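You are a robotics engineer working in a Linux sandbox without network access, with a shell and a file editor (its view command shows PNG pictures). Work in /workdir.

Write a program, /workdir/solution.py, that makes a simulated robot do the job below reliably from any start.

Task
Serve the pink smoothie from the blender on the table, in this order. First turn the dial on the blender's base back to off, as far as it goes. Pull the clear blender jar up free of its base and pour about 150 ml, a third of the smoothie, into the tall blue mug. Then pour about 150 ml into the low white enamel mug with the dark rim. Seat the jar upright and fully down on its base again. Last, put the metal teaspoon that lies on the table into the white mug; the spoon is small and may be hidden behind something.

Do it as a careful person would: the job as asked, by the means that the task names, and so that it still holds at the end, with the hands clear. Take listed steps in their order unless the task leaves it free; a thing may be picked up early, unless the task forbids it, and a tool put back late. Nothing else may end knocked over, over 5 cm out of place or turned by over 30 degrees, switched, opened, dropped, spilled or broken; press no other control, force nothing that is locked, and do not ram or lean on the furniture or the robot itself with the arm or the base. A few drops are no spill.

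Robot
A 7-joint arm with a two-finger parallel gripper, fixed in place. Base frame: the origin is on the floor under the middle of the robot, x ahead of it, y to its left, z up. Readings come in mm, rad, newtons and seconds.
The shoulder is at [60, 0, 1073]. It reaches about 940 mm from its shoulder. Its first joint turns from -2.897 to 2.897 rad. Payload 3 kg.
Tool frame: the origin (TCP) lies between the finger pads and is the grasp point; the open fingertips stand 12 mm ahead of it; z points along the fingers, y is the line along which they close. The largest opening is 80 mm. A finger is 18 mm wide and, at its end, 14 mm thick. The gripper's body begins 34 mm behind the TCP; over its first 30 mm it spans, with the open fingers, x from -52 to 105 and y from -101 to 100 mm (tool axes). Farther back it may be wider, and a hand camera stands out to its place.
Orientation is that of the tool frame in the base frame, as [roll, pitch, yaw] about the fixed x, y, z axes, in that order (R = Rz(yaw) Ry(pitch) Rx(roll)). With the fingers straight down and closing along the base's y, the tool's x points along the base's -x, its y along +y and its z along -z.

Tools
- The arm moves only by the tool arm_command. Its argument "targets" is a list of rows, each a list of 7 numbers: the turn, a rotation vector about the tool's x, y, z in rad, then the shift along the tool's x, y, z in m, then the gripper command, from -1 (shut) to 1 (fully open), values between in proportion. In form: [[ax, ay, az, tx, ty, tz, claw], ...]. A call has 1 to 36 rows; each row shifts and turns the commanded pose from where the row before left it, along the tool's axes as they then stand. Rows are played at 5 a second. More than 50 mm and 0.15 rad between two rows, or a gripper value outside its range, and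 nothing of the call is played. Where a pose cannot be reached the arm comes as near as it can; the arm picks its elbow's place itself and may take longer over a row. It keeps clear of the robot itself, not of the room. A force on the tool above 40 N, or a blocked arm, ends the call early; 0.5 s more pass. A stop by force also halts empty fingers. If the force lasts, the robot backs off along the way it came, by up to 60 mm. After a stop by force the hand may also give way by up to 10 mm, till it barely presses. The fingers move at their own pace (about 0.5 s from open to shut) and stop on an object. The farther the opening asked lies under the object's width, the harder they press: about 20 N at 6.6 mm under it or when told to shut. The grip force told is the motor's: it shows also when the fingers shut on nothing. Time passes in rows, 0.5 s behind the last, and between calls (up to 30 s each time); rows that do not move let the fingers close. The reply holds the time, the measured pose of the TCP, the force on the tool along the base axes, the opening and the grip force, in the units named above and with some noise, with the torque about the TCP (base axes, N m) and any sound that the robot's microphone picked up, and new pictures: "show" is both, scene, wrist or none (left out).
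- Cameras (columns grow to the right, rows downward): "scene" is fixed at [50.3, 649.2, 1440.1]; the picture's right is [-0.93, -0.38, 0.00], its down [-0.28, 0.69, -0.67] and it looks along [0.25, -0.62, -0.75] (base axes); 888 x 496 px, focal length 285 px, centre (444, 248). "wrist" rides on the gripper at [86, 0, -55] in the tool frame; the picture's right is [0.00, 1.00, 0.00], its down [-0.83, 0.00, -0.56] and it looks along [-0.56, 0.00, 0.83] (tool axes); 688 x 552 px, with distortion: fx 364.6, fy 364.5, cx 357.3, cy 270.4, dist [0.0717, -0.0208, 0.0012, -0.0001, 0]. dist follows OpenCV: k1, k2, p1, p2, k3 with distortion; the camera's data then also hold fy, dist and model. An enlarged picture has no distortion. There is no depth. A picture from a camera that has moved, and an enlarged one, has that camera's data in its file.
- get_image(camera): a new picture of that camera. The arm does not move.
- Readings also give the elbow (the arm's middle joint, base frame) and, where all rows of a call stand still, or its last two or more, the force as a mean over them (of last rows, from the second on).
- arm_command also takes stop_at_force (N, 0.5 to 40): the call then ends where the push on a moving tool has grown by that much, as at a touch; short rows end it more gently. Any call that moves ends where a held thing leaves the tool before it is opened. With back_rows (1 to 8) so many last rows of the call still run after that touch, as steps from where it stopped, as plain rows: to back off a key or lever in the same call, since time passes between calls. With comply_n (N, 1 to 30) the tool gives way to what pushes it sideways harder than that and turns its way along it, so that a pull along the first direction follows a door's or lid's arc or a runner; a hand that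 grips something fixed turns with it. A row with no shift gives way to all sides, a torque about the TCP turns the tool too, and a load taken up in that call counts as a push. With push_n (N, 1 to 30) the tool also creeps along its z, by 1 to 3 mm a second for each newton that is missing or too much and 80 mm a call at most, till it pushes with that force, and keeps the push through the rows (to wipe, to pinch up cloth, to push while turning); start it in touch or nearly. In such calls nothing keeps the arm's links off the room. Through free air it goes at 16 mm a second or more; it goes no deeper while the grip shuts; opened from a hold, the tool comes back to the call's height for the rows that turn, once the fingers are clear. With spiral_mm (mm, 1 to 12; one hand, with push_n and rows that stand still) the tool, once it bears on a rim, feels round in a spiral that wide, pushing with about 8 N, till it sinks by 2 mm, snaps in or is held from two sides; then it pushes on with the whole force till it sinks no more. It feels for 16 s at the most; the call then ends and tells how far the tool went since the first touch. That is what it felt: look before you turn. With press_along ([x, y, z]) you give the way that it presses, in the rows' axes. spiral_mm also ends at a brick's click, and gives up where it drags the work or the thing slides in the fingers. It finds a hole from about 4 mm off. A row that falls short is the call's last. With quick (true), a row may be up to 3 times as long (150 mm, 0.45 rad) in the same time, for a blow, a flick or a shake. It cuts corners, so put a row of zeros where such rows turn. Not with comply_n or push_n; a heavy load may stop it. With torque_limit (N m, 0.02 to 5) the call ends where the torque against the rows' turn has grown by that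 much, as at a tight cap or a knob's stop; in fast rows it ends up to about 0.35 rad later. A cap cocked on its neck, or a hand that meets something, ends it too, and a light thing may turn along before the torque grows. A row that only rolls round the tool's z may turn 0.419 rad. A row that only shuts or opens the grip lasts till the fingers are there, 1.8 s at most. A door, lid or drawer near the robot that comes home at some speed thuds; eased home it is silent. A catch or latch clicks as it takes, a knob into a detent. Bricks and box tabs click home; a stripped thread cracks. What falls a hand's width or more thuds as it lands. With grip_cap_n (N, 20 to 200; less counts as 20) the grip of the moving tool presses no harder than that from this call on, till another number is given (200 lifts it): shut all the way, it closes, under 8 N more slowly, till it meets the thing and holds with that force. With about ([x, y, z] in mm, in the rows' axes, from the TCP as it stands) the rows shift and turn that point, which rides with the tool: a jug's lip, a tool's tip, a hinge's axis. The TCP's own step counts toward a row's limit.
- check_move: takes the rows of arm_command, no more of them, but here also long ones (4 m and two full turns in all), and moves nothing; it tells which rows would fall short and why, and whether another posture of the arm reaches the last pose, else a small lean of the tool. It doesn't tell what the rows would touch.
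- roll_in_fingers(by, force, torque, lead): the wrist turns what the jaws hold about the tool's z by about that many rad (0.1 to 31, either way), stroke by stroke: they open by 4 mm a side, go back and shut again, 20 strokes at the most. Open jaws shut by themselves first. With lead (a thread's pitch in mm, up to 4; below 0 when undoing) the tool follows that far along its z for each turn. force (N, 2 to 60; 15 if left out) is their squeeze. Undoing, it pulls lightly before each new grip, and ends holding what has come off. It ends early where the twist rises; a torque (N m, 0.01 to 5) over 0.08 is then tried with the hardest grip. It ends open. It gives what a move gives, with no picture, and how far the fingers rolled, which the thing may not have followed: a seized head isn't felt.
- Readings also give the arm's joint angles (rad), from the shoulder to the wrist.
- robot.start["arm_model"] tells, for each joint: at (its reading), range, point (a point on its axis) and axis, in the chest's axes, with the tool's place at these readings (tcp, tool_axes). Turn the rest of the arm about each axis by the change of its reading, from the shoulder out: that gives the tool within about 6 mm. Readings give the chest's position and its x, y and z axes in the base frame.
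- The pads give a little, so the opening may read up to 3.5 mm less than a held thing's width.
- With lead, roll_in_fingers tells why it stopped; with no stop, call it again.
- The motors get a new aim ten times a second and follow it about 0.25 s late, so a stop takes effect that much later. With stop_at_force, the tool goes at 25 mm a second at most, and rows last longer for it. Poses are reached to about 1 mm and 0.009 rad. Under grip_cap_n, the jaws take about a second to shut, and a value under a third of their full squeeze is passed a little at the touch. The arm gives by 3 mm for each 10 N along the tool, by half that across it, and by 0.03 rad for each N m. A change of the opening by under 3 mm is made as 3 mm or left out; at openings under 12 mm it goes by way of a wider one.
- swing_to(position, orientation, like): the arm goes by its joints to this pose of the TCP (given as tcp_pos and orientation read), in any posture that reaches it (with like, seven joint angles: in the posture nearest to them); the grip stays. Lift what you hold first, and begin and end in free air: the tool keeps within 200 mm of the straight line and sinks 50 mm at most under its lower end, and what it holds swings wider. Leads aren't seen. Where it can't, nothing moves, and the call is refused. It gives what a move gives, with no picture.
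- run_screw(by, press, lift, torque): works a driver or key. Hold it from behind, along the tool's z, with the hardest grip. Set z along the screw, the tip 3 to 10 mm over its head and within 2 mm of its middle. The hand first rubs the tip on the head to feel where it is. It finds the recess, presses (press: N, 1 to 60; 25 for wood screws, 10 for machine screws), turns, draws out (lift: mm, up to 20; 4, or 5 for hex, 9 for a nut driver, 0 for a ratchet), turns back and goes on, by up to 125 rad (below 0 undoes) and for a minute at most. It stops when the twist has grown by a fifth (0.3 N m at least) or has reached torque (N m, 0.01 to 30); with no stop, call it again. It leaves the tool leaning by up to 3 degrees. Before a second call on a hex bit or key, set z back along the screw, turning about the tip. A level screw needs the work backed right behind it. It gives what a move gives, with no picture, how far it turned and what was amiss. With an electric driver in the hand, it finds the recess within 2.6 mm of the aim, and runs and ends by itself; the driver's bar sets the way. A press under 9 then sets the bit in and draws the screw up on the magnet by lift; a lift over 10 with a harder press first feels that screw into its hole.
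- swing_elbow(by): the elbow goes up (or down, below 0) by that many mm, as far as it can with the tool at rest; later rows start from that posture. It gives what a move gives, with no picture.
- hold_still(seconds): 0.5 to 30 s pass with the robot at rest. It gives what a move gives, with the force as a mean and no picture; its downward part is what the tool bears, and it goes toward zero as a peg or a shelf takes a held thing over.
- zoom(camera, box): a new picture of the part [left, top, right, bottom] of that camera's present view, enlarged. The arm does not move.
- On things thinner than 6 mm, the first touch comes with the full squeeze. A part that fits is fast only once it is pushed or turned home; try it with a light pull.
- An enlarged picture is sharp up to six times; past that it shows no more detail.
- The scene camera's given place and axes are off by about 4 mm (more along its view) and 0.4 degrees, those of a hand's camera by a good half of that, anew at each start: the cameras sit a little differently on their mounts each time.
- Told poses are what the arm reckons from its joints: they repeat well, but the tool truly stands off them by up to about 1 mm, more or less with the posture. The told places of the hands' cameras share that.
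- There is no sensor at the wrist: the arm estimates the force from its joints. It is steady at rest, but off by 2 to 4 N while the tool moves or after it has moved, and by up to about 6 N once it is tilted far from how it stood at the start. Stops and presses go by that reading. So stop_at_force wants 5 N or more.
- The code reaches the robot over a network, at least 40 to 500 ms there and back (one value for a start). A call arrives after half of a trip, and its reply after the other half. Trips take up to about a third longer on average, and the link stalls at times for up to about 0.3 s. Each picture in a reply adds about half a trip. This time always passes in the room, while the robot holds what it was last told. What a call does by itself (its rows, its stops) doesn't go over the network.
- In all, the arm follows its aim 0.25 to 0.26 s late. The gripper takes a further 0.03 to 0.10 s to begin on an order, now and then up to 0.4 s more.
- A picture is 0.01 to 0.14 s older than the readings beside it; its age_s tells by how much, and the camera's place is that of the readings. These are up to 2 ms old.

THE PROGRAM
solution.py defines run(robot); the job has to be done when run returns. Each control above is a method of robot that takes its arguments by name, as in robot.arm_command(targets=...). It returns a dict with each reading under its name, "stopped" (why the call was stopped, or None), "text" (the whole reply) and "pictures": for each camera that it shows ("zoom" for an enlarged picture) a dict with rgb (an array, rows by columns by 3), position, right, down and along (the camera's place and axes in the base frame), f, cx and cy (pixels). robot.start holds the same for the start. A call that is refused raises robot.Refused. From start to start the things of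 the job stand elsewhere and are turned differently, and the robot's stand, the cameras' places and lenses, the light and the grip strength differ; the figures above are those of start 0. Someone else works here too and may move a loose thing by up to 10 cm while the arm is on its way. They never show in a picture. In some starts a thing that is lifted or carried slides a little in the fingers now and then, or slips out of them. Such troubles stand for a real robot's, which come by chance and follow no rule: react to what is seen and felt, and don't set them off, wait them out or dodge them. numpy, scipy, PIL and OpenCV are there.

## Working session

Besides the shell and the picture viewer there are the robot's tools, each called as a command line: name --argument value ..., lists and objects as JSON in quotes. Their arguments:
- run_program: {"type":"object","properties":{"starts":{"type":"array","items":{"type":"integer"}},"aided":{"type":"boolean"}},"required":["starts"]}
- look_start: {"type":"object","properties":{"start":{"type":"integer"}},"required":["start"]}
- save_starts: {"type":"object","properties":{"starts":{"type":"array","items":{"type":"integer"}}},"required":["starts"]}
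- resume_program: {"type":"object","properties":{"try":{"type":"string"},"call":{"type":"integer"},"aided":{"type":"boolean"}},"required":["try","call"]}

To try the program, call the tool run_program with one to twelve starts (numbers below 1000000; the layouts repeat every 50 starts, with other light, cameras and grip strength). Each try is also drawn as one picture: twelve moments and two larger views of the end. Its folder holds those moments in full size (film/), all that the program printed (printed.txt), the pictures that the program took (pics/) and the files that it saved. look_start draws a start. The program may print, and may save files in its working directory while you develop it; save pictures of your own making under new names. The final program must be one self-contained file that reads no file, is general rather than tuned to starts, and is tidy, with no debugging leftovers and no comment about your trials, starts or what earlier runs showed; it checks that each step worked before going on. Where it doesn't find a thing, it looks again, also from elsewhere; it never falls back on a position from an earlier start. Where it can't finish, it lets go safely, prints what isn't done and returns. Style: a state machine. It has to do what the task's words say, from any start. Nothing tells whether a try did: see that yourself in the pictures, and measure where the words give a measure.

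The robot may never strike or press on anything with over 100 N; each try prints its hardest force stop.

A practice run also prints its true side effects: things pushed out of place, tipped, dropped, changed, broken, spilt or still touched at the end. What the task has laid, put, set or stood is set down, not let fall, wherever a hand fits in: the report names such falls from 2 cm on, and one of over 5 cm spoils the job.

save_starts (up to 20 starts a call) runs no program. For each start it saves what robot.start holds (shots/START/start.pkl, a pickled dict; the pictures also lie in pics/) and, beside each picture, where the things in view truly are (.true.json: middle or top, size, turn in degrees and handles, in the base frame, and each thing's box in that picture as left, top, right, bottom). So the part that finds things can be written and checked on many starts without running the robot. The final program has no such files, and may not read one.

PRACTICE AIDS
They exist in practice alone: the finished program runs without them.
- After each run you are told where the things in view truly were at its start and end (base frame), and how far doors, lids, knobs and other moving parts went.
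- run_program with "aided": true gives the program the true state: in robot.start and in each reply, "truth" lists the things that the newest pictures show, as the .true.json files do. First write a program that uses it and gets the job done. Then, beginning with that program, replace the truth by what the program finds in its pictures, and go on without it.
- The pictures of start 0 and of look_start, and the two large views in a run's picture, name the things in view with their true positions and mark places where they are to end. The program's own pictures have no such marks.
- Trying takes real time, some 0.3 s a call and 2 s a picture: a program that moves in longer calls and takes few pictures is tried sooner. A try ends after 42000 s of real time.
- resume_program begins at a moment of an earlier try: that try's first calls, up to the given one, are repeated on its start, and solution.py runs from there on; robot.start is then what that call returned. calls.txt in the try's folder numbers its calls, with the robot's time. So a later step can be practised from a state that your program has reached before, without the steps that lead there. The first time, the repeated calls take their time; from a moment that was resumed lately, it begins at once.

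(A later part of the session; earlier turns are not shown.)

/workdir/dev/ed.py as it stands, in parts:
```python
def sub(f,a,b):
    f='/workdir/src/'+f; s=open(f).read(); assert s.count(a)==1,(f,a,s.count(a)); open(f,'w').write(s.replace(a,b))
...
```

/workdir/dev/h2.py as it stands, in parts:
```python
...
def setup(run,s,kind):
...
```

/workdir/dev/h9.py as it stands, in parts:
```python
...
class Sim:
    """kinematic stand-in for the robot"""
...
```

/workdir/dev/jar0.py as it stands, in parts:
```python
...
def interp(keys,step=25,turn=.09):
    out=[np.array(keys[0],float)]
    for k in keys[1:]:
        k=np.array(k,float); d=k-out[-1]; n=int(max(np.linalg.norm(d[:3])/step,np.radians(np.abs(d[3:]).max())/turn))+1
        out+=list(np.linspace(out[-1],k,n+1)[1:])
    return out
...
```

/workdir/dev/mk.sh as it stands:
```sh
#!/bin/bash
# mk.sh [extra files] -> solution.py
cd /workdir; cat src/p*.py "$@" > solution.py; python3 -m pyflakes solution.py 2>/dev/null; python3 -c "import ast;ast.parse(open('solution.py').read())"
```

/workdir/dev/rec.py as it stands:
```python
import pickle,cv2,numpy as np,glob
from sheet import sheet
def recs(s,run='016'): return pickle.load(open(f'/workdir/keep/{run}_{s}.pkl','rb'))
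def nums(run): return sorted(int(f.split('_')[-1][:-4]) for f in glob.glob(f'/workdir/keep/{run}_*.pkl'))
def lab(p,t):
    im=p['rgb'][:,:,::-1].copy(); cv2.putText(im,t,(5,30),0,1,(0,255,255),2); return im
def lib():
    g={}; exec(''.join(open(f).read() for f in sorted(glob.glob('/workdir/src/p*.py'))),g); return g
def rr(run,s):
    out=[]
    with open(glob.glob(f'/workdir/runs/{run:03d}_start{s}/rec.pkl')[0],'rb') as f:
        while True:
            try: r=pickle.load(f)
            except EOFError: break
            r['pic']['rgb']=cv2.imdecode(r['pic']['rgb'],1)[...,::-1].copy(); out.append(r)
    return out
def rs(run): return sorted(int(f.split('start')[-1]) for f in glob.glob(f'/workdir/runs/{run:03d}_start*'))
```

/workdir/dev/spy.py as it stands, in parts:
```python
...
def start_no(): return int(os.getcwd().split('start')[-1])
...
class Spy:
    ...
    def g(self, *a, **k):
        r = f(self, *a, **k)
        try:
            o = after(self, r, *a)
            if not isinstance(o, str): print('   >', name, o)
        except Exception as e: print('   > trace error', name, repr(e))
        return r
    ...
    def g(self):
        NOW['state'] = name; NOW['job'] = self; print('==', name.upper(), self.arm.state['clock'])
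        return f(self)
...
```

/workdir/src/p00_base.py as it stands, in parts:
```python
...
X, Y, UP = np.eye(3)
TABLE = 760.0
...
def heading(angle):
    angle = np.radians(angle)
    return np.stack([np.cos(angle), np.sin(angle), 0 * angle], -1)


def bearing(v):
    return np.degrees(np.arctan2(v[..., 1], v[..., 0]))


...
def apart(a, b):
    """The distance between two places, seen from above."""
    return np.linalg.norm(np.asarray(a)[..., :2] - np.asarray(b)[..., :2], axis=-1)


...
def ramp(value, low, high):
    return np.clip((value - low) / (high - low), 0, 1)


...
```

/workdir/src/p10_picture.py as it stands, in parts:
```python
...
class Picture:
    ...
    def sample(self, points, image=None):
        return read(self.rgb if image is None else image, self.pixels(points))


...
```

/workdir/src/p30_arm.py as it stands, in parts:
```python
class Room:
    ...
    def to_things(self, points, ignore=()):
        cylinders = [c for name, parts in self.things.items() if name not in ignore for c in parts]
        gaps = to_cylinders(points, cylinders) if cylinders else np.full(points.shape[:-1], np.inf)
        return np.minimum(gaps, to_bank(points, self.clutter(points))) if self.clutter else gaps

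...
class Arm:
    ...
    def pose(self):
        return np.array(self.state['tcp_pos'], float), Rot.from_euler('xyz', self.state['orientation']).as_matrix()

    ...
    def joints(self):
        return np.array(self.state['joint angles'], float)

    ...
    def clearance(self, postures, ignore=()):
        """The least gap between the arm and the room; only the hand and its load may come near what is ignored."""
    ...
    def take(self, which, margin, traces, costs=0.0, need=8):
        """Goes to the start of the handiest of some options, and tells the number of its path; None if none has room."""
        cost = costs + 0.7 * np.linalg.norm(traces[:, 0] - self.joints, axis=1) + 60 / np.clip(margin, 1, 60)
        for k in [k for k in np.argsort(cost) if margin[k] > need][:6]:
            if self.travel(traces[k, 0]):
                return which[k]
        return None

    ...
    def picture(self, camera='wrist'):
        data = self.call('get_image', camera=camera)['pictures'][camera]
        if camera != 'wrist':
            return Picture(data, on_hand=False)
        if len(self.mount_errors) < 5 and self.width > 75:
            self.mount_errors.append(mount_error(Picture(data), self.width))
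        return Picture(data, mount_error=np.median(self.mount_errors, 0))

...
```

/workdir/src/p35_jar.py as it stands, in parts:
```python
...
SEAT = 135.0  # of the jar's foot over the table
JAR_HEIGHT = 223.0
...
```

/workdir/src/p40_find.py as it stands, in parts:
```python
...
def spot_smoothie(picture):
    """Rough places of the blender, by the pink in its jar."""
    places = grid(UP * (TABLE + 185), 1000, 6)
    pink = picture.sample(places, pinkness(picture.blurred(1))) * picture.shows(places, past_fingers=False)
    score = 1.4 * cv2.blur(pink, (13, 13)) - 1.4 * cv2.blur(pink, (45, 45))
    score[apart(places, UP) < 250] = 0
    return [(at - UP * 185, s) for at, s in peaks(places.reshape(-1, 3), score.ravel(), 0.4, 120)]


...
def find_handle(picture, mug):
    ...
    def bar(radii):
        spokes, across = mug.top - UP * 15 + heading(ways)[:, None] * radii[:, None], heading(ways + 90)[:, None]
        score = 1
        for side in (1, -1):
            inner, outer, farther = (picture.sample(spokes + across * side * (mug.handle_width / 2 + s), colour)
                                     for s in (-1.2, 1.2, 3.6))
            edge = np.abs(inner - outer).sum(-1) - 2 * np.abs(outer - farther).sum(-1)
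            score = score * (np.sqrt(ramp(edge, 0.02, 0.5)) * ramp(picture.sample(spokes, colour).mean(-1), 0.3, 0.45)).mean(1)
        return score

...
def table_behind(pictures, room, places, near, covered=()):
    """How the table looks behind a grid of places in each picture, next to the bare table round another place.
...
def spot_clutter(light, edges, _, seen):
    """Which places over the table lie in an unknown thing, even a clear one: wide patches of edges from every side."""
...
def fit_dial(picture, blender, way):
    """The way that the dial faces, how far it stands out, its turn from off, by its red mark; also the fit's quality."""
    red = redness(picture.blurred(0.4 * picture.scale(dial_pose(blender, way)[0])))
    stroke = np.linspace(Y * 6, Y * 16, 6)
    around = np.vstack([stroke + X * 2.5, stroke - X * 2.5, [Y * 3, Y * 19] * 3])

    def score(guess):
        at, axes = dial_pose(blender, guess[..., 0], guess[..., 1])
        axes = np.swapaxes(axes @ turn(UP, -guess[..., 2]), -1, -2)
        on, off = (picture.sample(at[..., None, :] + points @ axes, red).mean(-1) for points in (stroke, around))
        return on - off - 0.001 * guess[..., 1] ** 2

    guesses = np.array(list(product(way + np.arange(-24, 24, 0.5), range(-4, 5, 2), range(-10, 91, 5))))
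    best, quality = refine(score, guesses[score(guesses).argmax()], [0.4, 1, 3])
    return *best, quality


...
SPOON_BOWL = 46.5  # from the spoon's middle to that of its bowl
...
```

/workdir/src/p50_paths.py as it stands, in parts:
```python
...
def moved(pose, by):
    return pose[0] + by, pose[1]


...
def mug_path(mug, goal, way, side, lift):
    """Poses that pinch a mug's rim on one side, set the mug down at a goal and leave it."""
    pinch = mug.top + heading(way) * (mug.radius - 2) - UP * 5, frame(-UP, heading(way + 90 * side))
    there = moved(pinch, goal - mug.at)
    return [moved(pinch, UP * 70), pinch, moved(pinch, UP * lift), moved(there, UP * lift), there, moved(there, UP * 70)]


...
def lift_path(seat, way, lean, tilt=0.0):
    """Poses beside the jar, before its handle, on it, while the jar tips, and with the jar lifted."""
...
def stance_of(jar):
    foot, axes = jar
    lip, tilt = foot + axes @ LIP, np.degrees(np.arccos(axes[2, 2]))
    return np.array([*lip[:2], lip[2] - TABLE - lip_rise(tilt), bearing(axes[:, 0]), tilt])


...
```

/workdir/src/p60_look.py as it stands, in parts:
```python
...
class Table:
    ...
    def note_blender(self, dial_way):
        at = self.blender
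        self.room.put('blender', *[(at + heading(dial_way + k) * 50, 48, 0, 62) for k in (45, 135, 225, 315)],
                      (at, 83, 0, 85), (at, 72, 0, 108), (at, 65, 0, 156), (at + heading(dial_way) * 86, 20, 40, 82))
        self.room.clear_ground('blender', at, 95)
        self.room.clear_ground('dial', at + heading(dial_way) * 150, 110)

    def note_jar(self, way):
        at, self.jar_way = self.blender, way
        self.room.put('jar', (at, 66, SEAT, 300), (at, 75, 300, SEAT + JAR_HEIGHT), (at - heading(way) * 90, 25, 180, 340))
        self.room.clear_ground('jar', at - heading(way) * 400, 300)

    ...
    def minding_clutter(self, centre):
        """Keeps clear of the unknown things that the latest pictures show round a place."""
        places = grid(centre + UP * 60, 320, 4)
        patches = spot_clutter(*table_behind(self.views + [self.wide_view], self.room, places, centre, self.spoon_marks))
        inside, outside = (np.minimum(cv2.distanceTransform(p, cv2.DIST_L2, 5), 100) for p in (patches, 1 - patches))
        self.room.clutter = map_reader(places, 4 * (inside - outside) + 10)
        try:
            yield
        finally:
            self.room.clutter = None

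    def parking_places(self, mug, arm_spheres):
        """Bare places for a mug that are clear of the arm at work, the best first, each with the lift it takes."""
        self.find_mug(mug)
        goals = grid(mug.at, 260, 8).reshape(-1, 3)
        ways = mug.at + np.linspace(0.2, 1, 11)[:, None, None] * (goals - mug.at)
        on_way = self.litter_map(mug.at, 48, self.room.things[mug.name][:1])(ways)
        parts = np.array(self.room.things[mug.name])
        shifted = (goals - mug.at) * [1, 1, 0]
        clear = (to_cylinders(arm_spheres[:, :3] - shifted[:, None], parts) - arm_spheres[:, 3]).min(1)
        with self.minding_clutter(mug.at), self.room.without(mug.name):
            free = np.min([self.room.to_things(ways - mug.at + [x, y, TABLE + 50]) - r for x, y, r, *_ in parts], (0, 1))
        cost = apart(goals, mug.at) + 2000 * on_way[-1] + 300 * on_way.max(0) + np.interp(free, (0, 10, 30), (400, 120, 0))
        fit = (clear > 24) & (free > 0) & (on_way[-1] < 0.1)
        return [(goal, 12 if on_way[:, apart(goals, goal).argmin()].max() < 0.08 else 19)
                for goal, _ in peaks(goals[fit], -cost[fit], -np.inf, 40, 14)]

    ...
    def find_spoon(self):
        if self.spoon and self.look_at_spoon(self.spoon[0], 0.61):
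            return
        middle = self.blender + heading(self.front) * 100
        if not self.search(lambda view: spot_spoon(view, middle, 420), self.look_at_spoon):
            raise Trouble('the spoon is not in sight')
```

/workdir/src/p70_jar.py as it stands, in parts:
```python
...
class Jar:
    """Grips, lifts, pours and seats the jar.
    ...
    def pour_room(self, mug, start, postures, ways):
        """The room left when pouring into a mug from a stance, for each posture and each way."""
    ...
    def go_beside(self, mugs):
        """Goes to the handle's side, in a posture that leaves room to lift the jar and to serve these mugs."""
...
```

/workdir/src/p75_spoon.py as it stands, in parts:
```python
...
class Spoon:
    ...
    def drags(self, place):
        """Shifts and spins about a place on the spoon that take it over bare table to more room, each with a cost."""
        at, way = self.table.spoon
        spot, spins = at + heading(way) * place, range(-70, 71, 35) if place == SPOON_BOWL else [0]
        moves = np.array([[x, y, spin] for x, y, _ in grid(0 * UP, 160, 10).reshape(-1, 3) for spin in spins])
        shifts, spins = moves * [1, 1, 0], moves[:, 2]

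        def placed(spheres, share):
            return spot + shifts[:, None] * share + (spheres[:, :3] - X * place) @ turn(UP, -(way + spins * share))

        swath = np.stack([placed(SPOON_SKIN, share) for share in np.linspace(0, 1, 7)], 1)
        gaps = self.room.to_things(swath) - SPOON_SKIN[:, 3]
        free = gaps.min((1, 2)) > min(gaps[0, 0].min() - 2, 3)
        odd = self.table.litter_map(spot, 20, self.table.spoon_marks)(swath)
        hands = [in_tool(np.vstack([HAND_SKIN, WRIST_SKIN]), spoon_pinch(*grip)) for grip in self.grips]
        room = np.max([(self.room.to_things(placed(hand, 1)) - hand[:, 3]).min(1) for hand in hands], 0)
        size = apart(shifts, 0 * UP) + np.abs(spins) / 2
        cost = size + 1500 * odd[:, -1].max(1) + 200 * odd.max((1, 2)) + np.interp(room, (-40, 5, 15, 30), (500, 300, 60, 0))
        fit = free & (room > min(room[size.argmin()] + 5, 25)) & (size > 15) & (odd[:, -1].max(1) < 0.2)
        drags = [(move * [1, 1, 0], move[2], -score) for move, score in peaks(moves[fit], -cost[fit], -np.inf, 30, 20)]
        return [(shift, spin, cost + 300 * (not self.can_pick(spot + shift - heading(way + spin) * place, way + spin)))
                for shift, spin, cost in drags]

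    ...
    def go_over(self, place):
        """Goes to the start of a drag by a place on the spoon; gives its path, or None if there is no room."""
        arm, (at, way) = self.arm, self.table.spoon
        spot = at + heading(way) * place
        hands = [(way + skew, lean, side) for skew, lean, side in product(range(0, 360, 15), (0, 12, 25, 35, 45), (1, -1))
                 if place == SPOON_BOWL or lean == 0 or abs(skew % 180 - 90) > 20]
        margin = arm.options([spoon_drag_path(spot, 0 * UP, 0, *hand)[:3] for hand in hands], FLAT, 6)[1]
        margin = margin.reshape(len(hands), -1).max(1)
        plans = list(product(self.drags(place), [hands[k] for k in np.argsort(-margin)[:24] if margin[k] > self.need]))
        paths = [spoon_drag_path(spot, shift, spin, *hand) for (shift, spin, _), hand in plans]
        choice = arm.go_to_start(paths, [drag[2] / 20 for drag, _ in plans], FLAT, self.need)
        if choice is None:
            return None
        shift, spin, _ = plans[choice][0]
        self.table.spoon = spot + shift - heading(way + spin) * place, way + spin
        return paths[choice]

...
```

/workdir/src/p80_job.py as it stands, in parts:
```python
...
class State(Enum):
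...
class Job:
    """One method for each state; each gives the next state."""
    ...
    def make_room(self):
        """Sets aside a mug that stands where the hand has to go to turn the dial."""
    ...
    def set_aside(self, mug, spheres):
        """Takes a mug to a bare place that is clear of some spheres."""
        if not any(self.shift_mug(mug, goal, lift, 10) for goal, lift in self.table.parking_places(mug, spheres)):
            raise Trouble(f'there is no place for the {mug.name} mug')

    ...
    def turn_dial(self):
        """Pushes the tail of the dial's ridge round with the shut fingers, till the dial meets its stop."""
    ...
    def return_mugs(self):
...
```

```bash
cd /workdir; sed -n 100,140p src/p80_job.py; cat dev/h9.py | head -50; cat dev/fake.py; cat dev/py.sh; ls; ls runs 2>/dev/null | tail
```

```text
    def set_aside(self, mug, spheres):
        """Takes a mug to a bare place that is clear of some spheres."""
        if not any(self.shift_mug(mug, goal, lift, 10) for goal, lift in self.table.parking_places(mug, spheres)):
            raise Trouble(f'there is no place for the {mug.name} mug')

    def shift_mug(self, mug, goal, lift, need):
        """Takes a mug by its rim to a goal, just over the table; tells whether there was room to do so."""
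        arm = self.arm
        grips = [(way, side) for way, side in product(arm.rng.uniform(0, 20) + np.arange(0, 360, 20), (1, -1))
                 if mug.handle is None or abs(wrap(way - mug.handle)) > 55]
        paths = [mug_path(mug, goal, *grip, lift) for grip in grips]
        choice = arm.go_to_start(paths, ignore=(mug.name,), need=need, tries=16)
        if choice is None:
            return False
        mug.at = self.table.confirm_mug(mug)
        _, pinch, lifted, over_goal, there, clear = mug_path(mug, goal, *grips[choice], lift)
        arm.opening = 30
        try:
            arm.move([moved(pinch, UP * 24)], speed=80)
            self.table.confirm_mug(mug)
            arm.move([pinch], stop_at_force=10)
            if not 2.5 < arm.grip(0) < 10:
                raise Trouble('the fingers missed the rim')
            if mug.home is None:
                mug.home, mug.lift = mug.at, lift
            arm.move([lifted], speed=40)
            with arm.way_back(lifted, pinch):
                arm.move([over_goal], stop_at_force=9)
            arm.touch(moved(there, -UP), 20)
        finally:
            arm.grip(30)
            arm.follow([moved(arm.pose, UP * 70)], speed=100)
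        mug.at = goal
        self.table.note_mug(mug)
        self.table.find_mug(mug)
        return True

    def turn_dial(self):
        """Pushes the tail of the dial's ridge round with the shut fingers, till the dial meets its stop."""
        arm, paths = self.arm, self.dial_paths()
from fake import *
import sys
class Sim:
    """kinematic stand-in for the robot"""
    def __init__(s,a): s.a=a; s.q=a.joints; s.w=80; s.path=[]
    def reply(s,stop=None):
        p,R=s.a.kin.tool_pose(s.q[None])
        return {'tcp_pos':p[0],'orientation':Rot.from_matrix(R[0]).as_euler('xyz'),'joint angles':s.q,'grip_width':s.w,'stopped':stop}
    def swing_to(s,position,orientation,like):
        s.path+=list(np.linspace(s.q,like,20)); s.q=np.array(like); return s.reply()
    def arm_command(s,targets,**k):
        p,R=s.a.kin.tool_pose(s.q[None]); p,R=p[0],R[0]
        for r in targets:
            p=p+R@np.array(r[3:6])*1000; R=R@Rot.from_rotvec(r[:3]).as_matrix()
            s.q=s.a.kin.solve(s.q[None],p[None],R[None],10)[0][0]; s.path.append(s.q); s.w=max((r[6]+1)*40,7)
        return s.reply()
    class Refused(Exception): pass
from contextlib import nullcontext
def one(s,rng=None):
    w=world(s)
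    if w is None: return
    a,room,B,yaw,blue,white,sp=w; d,th=load(s)
    t=Table(a); t.blender=B; t.blue,t.white=blue,white; t.mugs=blue,white
    t.minding_clutter=lambda *x:nullcontext(); a.robot=sim=Sim(a); a.close_up=lambda *x:None
    at=np.r_[th['coffee spoon']['centre'][:2],760.]; t.note_spoon(at,th['coffee spoon']['yaw'])
    t.look_down(at,330); S=Spoon(t); t0=time.time()
    try:
        if not S.pick(): return print(s,'no pick')
        sim.path=[]; q0=sim.q; S.put_in(False)
    except Trouble as e: return print(s,e)
    P=a.kin.tool_pose(np.array(sim.path))[0]; r=(P-B)@turn(UP,8-yaw).T
    print('%2d'%s,S_grip[0],'top %3.0f'%(P[:,2].max()-760),'over edge %4.0f'%(-290-r[:,0].min()),'len %4.0f'%np.linalg.norm(np.diff(P,axis=0),axis=1).sum(),'dq %.1f'%np.linalg.norm(np.diff(sim.path,axis=0),axis=1).sum(),'%.0fs'%(time.time()-t0),flush=True)
S_grip=[None]; _p=Spoon.put_in
def put_in(self,w): S_grip[0]=self.grip; return _p(self,w)
Spoon.put_in=put_in
if __name__=='__main__':
    for s in range(int(sys.argv[1]),36,2): one(s)
from rec import *
from data import *
import time
globals().update(lib())
np.set_printoptions(suppress=True,precision=1,linewidth=200)
class Fake:
    class Refused(Exception): pass
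    def __init__(s,d): s.start=d
def world(s):
    d,th=load(s); L=true_places(th)
    if L['blue'] is None or L['white'] is None or L['spoon'] is None: return None
    room=Room(); a=Arm(Fake(d),room); B=L['B']; yaw=L['yaw']
    room.put('blender',*[(B+heading(yaw+45+k)*50,48,0,62) for k in (0,90,180,270)],(B,83,0,85),(B,72,0,108),(B,65,0,156),(B+heading(yaw-90)*86,20,40,82)); room.put('jar',(B,66,135,300),(B,75,300,358),(B+heading(yaw+150)*90,25,180,340)); room.clear_ground('blender',B,95)
    room.clear_ground('dial',B+heading(yaw-90)*150,110); room.clear_ground('handle',B+heading(yaw+150)*400,300)
    blue=Mug('blue',125,39,34.3,5,10,L['blue'],th['tall mug']['yaw']); white=Mug('white',80,43,39,3,12.6,L['white'],th['enamel mug']['yaw'])
    for m in (blue,white): put(room,m)
    return a,room,B,yaw,blue,white,L['spoon']
def put(room,m):
    room.put(m.name,(m.at,m.radius+1,0,m.height),(m.at+heading(m.handle)*58,20,0,m.height-10)); room.clear_ground(m.name,m.at,90)
#!/bin/bash
cd /workdir/dev; PYTHONPATH=$PYTHONPATH:/workdir/dev exec python3 "$@"
dev
keep
pics
runs
shots
solution.py
src
start0
t0.txt
tmp
030_start3004
030_start3007
030_start3011
030_start3012
030_start3015
030_start3022
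030_start3026
030_start3031
030_start3034
030_start3035
```

```bash
cd /workdir; cat > dev/h18.py <<'E'
from h2 import *
from h9 import Sim
run,s=int(sys.argv[1]),int(sys.argv[2])
for seed in range(4):
    a,room,B,yaw,t,rec=setup(run,s,'park'); a.robot=sim=Sim(a); a.rng=np.random.default_rng(seed)
    t.smoothie=450; t.jar_way=yaw-30; t.note_jar(t.jar_way); t.note_blender(yaw-90)
    jar=Jar(t)
    way, leans = t.jar_way, (16, 24)
    paths = [lift_path(jar.base, way, lean) for lean in leans]
    options = a.options(paths, ('jar',), 60)
    which, margin, traces = (part[np.argsort(-options[1])[:20]] for part in options)
    print('B',B,'yaw',yaw,'blue',t.blue.at-B,t.blue.handle,'white',t.white.at-B,t.white.handle)
    print(' lift',margin.round())
    (at, facing), (foot, axes) = paths[0][-1], jar.in_hand
    start = stance_of((at + facing @ foot, facing @ axes))
    for mug in t.mugs:
        print(' ',mug.name,jar.pour_room(mug, start, traces[:, -1], way + np.arange(-70, 101, 10)).max(1).round())
E
dev/mk.sh; dev/py.sh h18.py 28 2021 2>&1 | grep -v Gimbal; grep -n "pour_room\|look_at_blender" runs/028_start2021/log.txt | cut -c1-250
```

```text
B [490.1 550.  760. ] yaw 8.0 blue [  17.  -178.7    0. ] -134.5 white [-214.4  149.1    0. ] 40.0
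 lift [45. 45. 45. 45. 45. 45. 45. 45. 45. 45. 45. 45. 45. 45. 45. 45. 39. 39. 39. 39.]
  blue [45. 32. 45. 45. 45. 45. 45. 43. 38. 38. 38. 36. 36. 33. 30. 45. 45. 45. 45. 44.]
  white [42. 34. 42. 42. 42. 43. 45. 45. 45. 45. 45. 45. 45. 45. 45. 45. 42. 45. 45. 45.]
B [490.1 550.  760. ] yaw 8.0 blue [  17.  -178.7    0. ] -134.5 white [-214.4  149.1    0. ] 40.0
 lift [45. 45. 45. 45. 45. 45. 45. 45. 45. 45. 39. 39. 39. 39. 39. 39. 39. 39. 39. 39.]
  blue [45. 45. 45. 44. 44. 38. 38. 37. 36. 32. 45. 45. 45. 45. 45. 45. 38. 37. 37. 45.]
  white [42. 42. 45. 45. 45. 45. 45. 45. 45. 45. 42. 42. 42. 42. 42. 45. 45. 45. 45. 45.]
B [490.1 550.  760. ] yaw 8.0 blue [  17.  -178.7    0. ] -134.5 white [-214.4  149.1    0. ] 40.0
 lift [45. 45. 45. 45. 45. 45. 45. 45. 45. 45. 45. 39. 39. 39. 39. 39. 39. 39. 39. 39.]
  blue [31. 45. 45. 45. 45. 45. 44. 38. 38. 35. 45. 45. 45. 45. 44. 43. 38. 34. 31. 23.]
  white [33. 42. 42. 42. 42. 45. 45. 45. 45. 45. 45. 42. 45. 45. 45. 45. 45. 45. 45. 45.]
B [490.1 550.  760. ] yaw 8.0 blue [  17.  -178.7    0. ] -134.5 white [-214.4  149.1    0. ] 40.0
 lift [45. 45. 45. 45. 45. 45. 45. 45. 45. 45. 45. 39. 39. 39. 39. 39. 39. 39. 39. 39.]
  blue [45. 45. 28. 45. 45. 44. 44. 44. 44. 38. 35.  0. 45. 45. 45. 45. 45. 42. 38. 23.]
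  white [42. 42. 30. 45. 45. 45. 45. 45. 45. 45. 45. 45. 42. 42. 42. 42. 45. 45. 45. 45.]
5:  #4 zoom t-1.0 real10 cpu0.0 side_view<look_at_blender<g
8:  #7 zoom t-1.0 real22 cpu0.0 side_view<look_at_blender<g
9:   > look_at_blender (True, array([504., 564., 760.]), array([491.1, 551.2, 760. ]), np.float64(443.8938121098434), [np.float64(-80.00000000000003), np.float64(-54.00000000000002), np.float64(-30.00000000000003)], np.float64(339.0), array([1.1, 1.2
110:   > pour_room ('blue', np.float64(45.05868930064503), '')
111:   > pour_room ('white', np.float64(45.05874073923064), '')
128:   > pour_room ('blue', np.float64(45.82415516645783), array([-100., -100., -100., -100., -100., -100., -100.,  -33.,  -32.,  -24.,  -12.,   -4.,    5.,   16.,   26.,   34.,   42.,   45.,   46.,   44.,   33.,   22.,   16.,   10.,    7.,    4.,   
148:   > pour_room ('white', np.float64(46.41881451083202), array([-100., -100., -100., -100., -100., -100., -100., -100., -100., -100., -100., -100., -100., -100., -100., -100., -100., -100.,   40.,   46.,   46.,   46.,   46.,   43.,   38.,   30.,  
```

```bash
cd /workdir; cat > dev/h19.py <<'E'
from h2 import *
from h9 import Sim
run,s=28,2021
a,room,B,yaw,t,rec=setup(run,s,'park'); a.robot=sim=Sim(a)
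job=Job.__new__(Job); job.arm,job.room,job.table=a,room,t; job.visits=Counter(); job.spoon_in_mug=False; job.jar=Jar(t)
t.confirm_mug=lambda m:m.at; t.smoothie=450; t.jar_way=yaw-30; t.note_jar(t.jar_way); t.note_blender(yaw-90)
for k in range(4):
    if job.make_room() is State.TURN_DIAL: break
job.turn_dial(); job.return_mugs()
print(a.joints, a.pose[0]-B, a.clearance(a.joints[None]), a.pose[1][:,2], t.blue.at-B, t.white.at-B)
tr=a.travel
def travel(g):
    r=tr(g); print('travel',g,r,a.clearance(g[None])); return r
a.travel=travel
for k in range(3):
    try: job.jar.go_beside(t.mugs); print('ok'); break
    except Trouble as e: print(e)
E
dev/py.sh h19.py 2>&1 | grep -v Gimbal
```

```text
[-1.4 -0.4  2.1  2.1  0.5  0.9 -0.8] [ -17.6 -165.5  189. ] [37.2] [-0. -0. -1.] [  17.  -178.7    0. ] [-214.4  149.1    0. ]
travel [ 1.1  0.8  0.6  1.4 -1.7  2.1 -1. ] False [99.8]
travel [ 1.   0.9  0.8  1.4 -1.8  2.2 -1. ] False [99.8]
travel [ 1.   0.9  0.8  1.4 -1.8  2.2 -1. ] False [99.8]
travel [ 1.1  0.8  0.7  1.4 -1.8  2.2 -1. ] False [99.8]
travel [ 1.1  0.8  0.7  1.4 -1.8  2.2 -1. ] False [99.8]
travel [ 1.2  0.8  0.5  1.4 -1.6  2.1 -1. ] False [99.8]
there is no room to take the jar
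travel [ 1.2  0.8  0.6  1.4 -1.7  2.1 -1. ] True [99.8]
ok
```

```bash
cd /workdir; ls runs/030_start3003; head -c 1200 runs/030_start3003/calls.txt; cat dev/nojar.py dev/picks.py | head -60; ls runs | sed 's/.*start//' | awk '{print $1%50}' | sort -n | uniq -c | awk '{printf "%s:%s ",$2,$1}'; df -h /workdir | tail -1
```

```text
calls.txt
film
film.png
log.txt
pics
printed.txt
rec.pkl
solution.py
1 0.3 s get_image
2 0.5 s get_image
3 2.9 s swing_to
4 3.0 s zoom
5 5.5 s swing_to
6 5.5 s zoom
7 8.7 s swing_to
8 8.8 s get_image
9 11.3 s swing_to
10 11.4 s get_image
11 14.3 s swing_to
12 14.4 s get_image
13 20.1 s swing_to
14 22.2 s swing_to
15 22.3 s get_image
16 22.6 s zoom
17 28.2 s swing_to
18 30.4 s swing_to
19 30.5 s get_image
20 30.9 s zoom
21 33.4 s swing_to
22 33.5 s zoom
23 35.4 s swing_to
24 35.5 s get_image
25 35.9 s zoom
26 41.9 s swing_to
27 43.9 s swing_to
28 44.0 s zoom
29 45.3 s arm_command
30 45.4 s zoom
31 47.0 s arm_command
32 48.2 s arm_command
33 49.2 s arm_command
34 58.1 s arm_command
35 60.5 s arm_command
36 62.2 s arm_command
37 63.6 s arm_command
38 65.6 s swing_to
39 65.7 s get_image
40 66.1 s zoom
41 68.5 s swing_to
42 70.7 s swing_to
43 71.9 s arm_command
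44 73.9 s arm_command
45 75.9 s arm_command
46 81.4 s arm_command
47 85.2 s arm_command
48 87.0 s swing_to
49 87.1 s zoom
50 89.5 s swing_to
51 91.5 s swing_to
52 91.5 s get_image
53 92.0 s zoom
54 94.1 s swing_to
55 94.2 s get_image
56 94.6 s zoom
57 96.1 s swing_to
58 96.1 s get_image
59 96.5 s zoom
60 98.1 s swing_to
61 98.2 s get_image
62 98.5 s zoom
63 100.1 s swing_to
64 100.2 s get_image
65Job.grip_jar = lambda self: State.PICK_SPOON
LIMIT = 2400
metal_in_smoothie = lambda *a: 100 * (TRUTH["coffee spoon"]["centre"][2] > 800)
glimpse_mug = lambda *a: 1
MOST_VISITS = 40; LIMIT = 3000
CYCLE = [0]; PLAN = [(-35, 200), (-50, 200), (-50, 20), (-42, 200), (-27, 200), (-50, 200), (-50, 20), (-35, 200)]
_pick, _put, _grip = Spoon.pick, Spoon.put_in, Arm.grip
def pick2(self):
    global SPOON_GRIPS, SPOON_PLACES
    place = PLAN[CYCLE[0]][0]
    SPOON_PLACES = {-35: 0, -20: 1.5, -50: 3}
    if CYCLE[0] not in (0, len(PLAN) - 1): SPOON_PLACES[place] = -8
    SPOON_GRIPS = list(product(SPOON_PLACES, (0, 8, 16, 30, 42), (1, -1)))
    return _pick(self)
def grip2(self, opening, rows=2, **k):
    if opening == 0 and NOW['state'] == 'pick_spoon':
        k['grip_cap_n'] = PLAN[CYCLE[0]][1]; rows = 6 if PLAN[CYCLE[0]][1] < 200 else rows
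        r = _grip(self, opening, rows, **k); print('   > CLOSED', PLAN[CYCLE[0]], r, self.state['finger_force']); return r
    return _grip(self, opening, rows, **k)
def put2(self, wary):
    if CYCLE[0] == len(PLAN) - 1: return _put(self, True)
    arm = self.arm; start = arm.pose; w0 = arm.width; plan = self.low_carry(arm.joints, self.grip); why = None
    if plan: why = arm.follow(plan[0]) or arm.follow(plan[0][-2::-1] + [start])
    print('   > CYCLE', CYCLE[0], PLAN[CYCLE[0]], self.grip, 'low' if plan else 'nolow', w0, arm.width, why)
    CYCLE[0] += 1
    high, near, pinch = self.path
    if self.held:
        arm.follow([high, near], speed=100); arm.follow([moved(pinch, UP * 2)], speed=30)
    self.let_go(); arm.follow([high], speed=100)
Spoon.pick, Spoon.put_in, Arm.grip = pick2, put2, grip2
_check = Job.check_spoon
Job.check_spoon = lambda self: _check(self) if CYCLE[0] == len(PLAN) - 1 and self.visits[State.PLACE_SPOON] >= len(PLAN) else State.PICK_SPOON
0:37 1:6 2:3 3:7 4:7 5:5 6:3 7:6 8:3 9:2 10:2 11:13 12:5 13:5 14:3 15:5 16:1 17:1 18:1 19:2 20:1 21:1 22:4 23:1 24:1 25:1 26:2 27:1 28:1 29:3 30:2 31:2 32:1 33:1 34:3 35:2 /dev/vda        252G  9.2G   72G  12% /
```

```bash
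cd /workdir; awk 'length>120{print FILENAME": "FNR": "length}' src/p*.py
```

```text
src/p30_arm.py: 232: 121
src/p40_find.py: 126: 127
src/p40_find.py: 216: 121
src/p50_paths.py: 35: 121
src/p60_look.py: 36: 123
src/p60_look.py: 199: 121
src/p60_look.py: 217: 121
src/p60_look.py: 218: 123
src/p75_spoon.py: 117: 125
src/p75_spoon.py: 130: 122
```

```bash
cd /workdir; dev/py.sh - <<'E'
from ed import *
sub('p30_arm.py','''"""Goes to the start of the handiest of some options, and tells the number of its path; None if none has room."""''',
 '''"""Goes to the start of the handiest of some options, and tells its path's number; None if none has room."""''')
sub('p40_find.py','''        score = 1
        for side in (1, -1):''','''        score = ramp(picture.sample(spokes, colour).mean(-1), 0.3, 0.45)
        light, score = score, 1
        for side in (1, -1):''')
sub('p40_find.py','''        score = ramp(picture.sample(spokes, colour).mean(-1), 0.3, 0.45)
        light, score = score, 1
''','''        light, score = ramp(picture.sample(spokes, colour).mean(-1), 0.3, 0.45), 1
''')
sub('p40_find.py','''score = score * (np.sqrt(ramp(edge, 0.02, 0.5)) * ramp(picture.sample(spokes, colour).mean(-1), 0.3, 0.45)).mean(1)''',
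 '''score = score * (np.sqrt(ramp(edge, 0.02, 0.5)) * light).mean(1)''')
sub('p40_find.py','''"""The way that the dial faces, how far it stands out, its turn from off, by its red mark; also the fit's quality."""''',
 '''"""The way that the dial faces, how far it stands out, its turn from off, and the quality of this fit."""''')
sub('p50_paths.py','''    return [moved(pinch, UP * 70), pinch, moved(pinch, UP * lift), moved(there, UP * lift), there, moved(there, UP * 70)]''',
 '''    return [moved(pinch, UP * 70), pinch, moved(pinch, UP * lift),
            moved(there, UP * lift), there, moved(there, UP * 70)]''')
sub('p60_look.py','''(at, 75, 300, SEAT + JAR_HEIGHT), (at - heading(way) * 90, 25, 180, 340))''',
 '''(at, 75, 300, SEAT + JAR_HEIGHT),
                      (at - heading(way) * 90, 25, 180, 340))''')
sub('p60_look.py','''        patches = spot_clutter(*table_behind(self.views + [self.wide_view], self.room, places, centre, self.spoon_marks))''',
 '''        pictures = self.views + [self.wide_view]
        patches = spot_clutter(*table_behind(pictures, self.room, places, centre, self.spoon_marks))''')
sub('p60_look.py','''            free = np.min([self.room.to_things(ways - mug.at + [x, y, TABLE + 50]) - r for x, y, r, *_ in parts], (0, 1))
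        cost = apart(goals, mug.at) + 2000 * on_way[-1] + 300 * on_way.max(0) + np.interp(free, (0, 10, 30), (400, 120, 0))
''','''            gaps = [self.room.to_things(ways - mug.at + [x, y, TABLE + 50]) - radius for x, y, radius, *_ in parts]
        free = np.min(gaps, (0, 1))
        cost = apart(goals, mug.at) + 2000 * on_way[-1] + 300 * on_way.max(0)
        cost += np.interp(free, (0, 10, 30), (400, 120, 0))
''')
sub('p75_spoon.py','''        cost = size + 1500 * odd[:, -1].max(1) + 200 * odd.max((1, 2)) + np.interp(room, (-40, 5, 15, 30), (500, 300, 60, 0))
''','''        cost = size + 1500 * odd[:, -1].max(1) + 200 * odd.max((1, 2))
        cost += np.interp(room, (-40, 5, 15, 30), (500, 300, 60, 0))
''')
sub('p75_spoon.py','''        hands = [(way + skew, lean, side) for skew, lean, side in product(range(0, 360, 15), (0, 12, 25, 35, 45), (1, -1))
                 if place == SPOON_BOWL or lean == 0 or abs(skew % 180 - 90) > 20]''',
'''        hands = [(way + skew, lean, side) for skew in range(0, 360, 15) for lean in (0, 12, 25, 35, 45)
                 for side in (1, -1) if place == SPOON_BOWL or lean == 0 or abs(skew % 180 - 90) > 20]''')
E
awk 'length>120{print FILENAME": "FNR": "length}' src/p*.py
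cat > dev/force.py <<'E'
_pick_spoon = Job.pick_spoon
def pick_spoon(self):
    if start_no() in (4003, 4107) and self.visits[State.PICK_SPOON] == 1:
        blue = self.table.blue; self.table.find_spoon(); print('== FORCED')
        self.set_aside(blue, np.array([[*(blue.at + heading(bearing(self.table.blender - blue.at)) * 60 + UP * 60), 70]]))
    return _pick_spoon(self)
Job.pick_spoon = pick_spoon
E
rm -rf keep/src_031; cp -r src keep/src_031
dev/mk.sh dev/spy.py dev/force.py; (timeout 500 dev/py.sh h5.py 1 30:3015 2>&1 | grep -v Gimbal | tail -8) & (timeout 500 dev/py.sh h5.py 1 29:2030 22:0 2>&1 | grep -v Gimbal | tail -8); wait; grep -h CLOSED runs/030_start*/log.txt | head -0; for d in runs/030_start*; do echo $d $(grep -m1 CLOSED $d/log.txt); done
```

```text
3015 | ok(99) | [ -57. -170.]drag46(56,-35;7)>ok(56) | 34s
2030 | ok(36) | [-106. -135.]LOOP | 236s
0 | drag46(61,0;163)>ok(161) | [-186. -110.]ok(163) | 29s
runs/030_start3001 > CLOSED (-35, 200) 7.3 36.6
runs/030_start3003 > CLOSED (-35, 200) 6.1 43.4
runs/030_start3004 > CLOSED (-35, 200) 7.0 38.0
runs/030_start3007 > CLOSED (-35, 200) 7.3 20.4
runs/030_start3011 > CLOSED (-35, 200) 7.0 42.9
runs/030_start3012 > CLOSED (-35, 200) 7.2 38.9
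runs/030_start3015 > CLOSED (-35, 200) 0.0 17.4
runs/030_start3022 > CLOSED (-35, 200) 7.2 33.2
runs/030_start3026 > CLOSED (-35, 200) 7.1 35.7
runs/030_start3031 > CLOSED (-35, 200) 7.4 39.3
runs/030_start3034 > CLOSED (-35, 200) 6.7 42.0
runs/030_start3035 > CLOSED (-35, 200) 7.1 39.1
```

```bash
cd /workdir; sed -i 's/(4003, 4107)/(3003, 3007)/' dev/force.py; dev/mk.sh dev/spy.py dev/force.py
```

```text
(no output)
```

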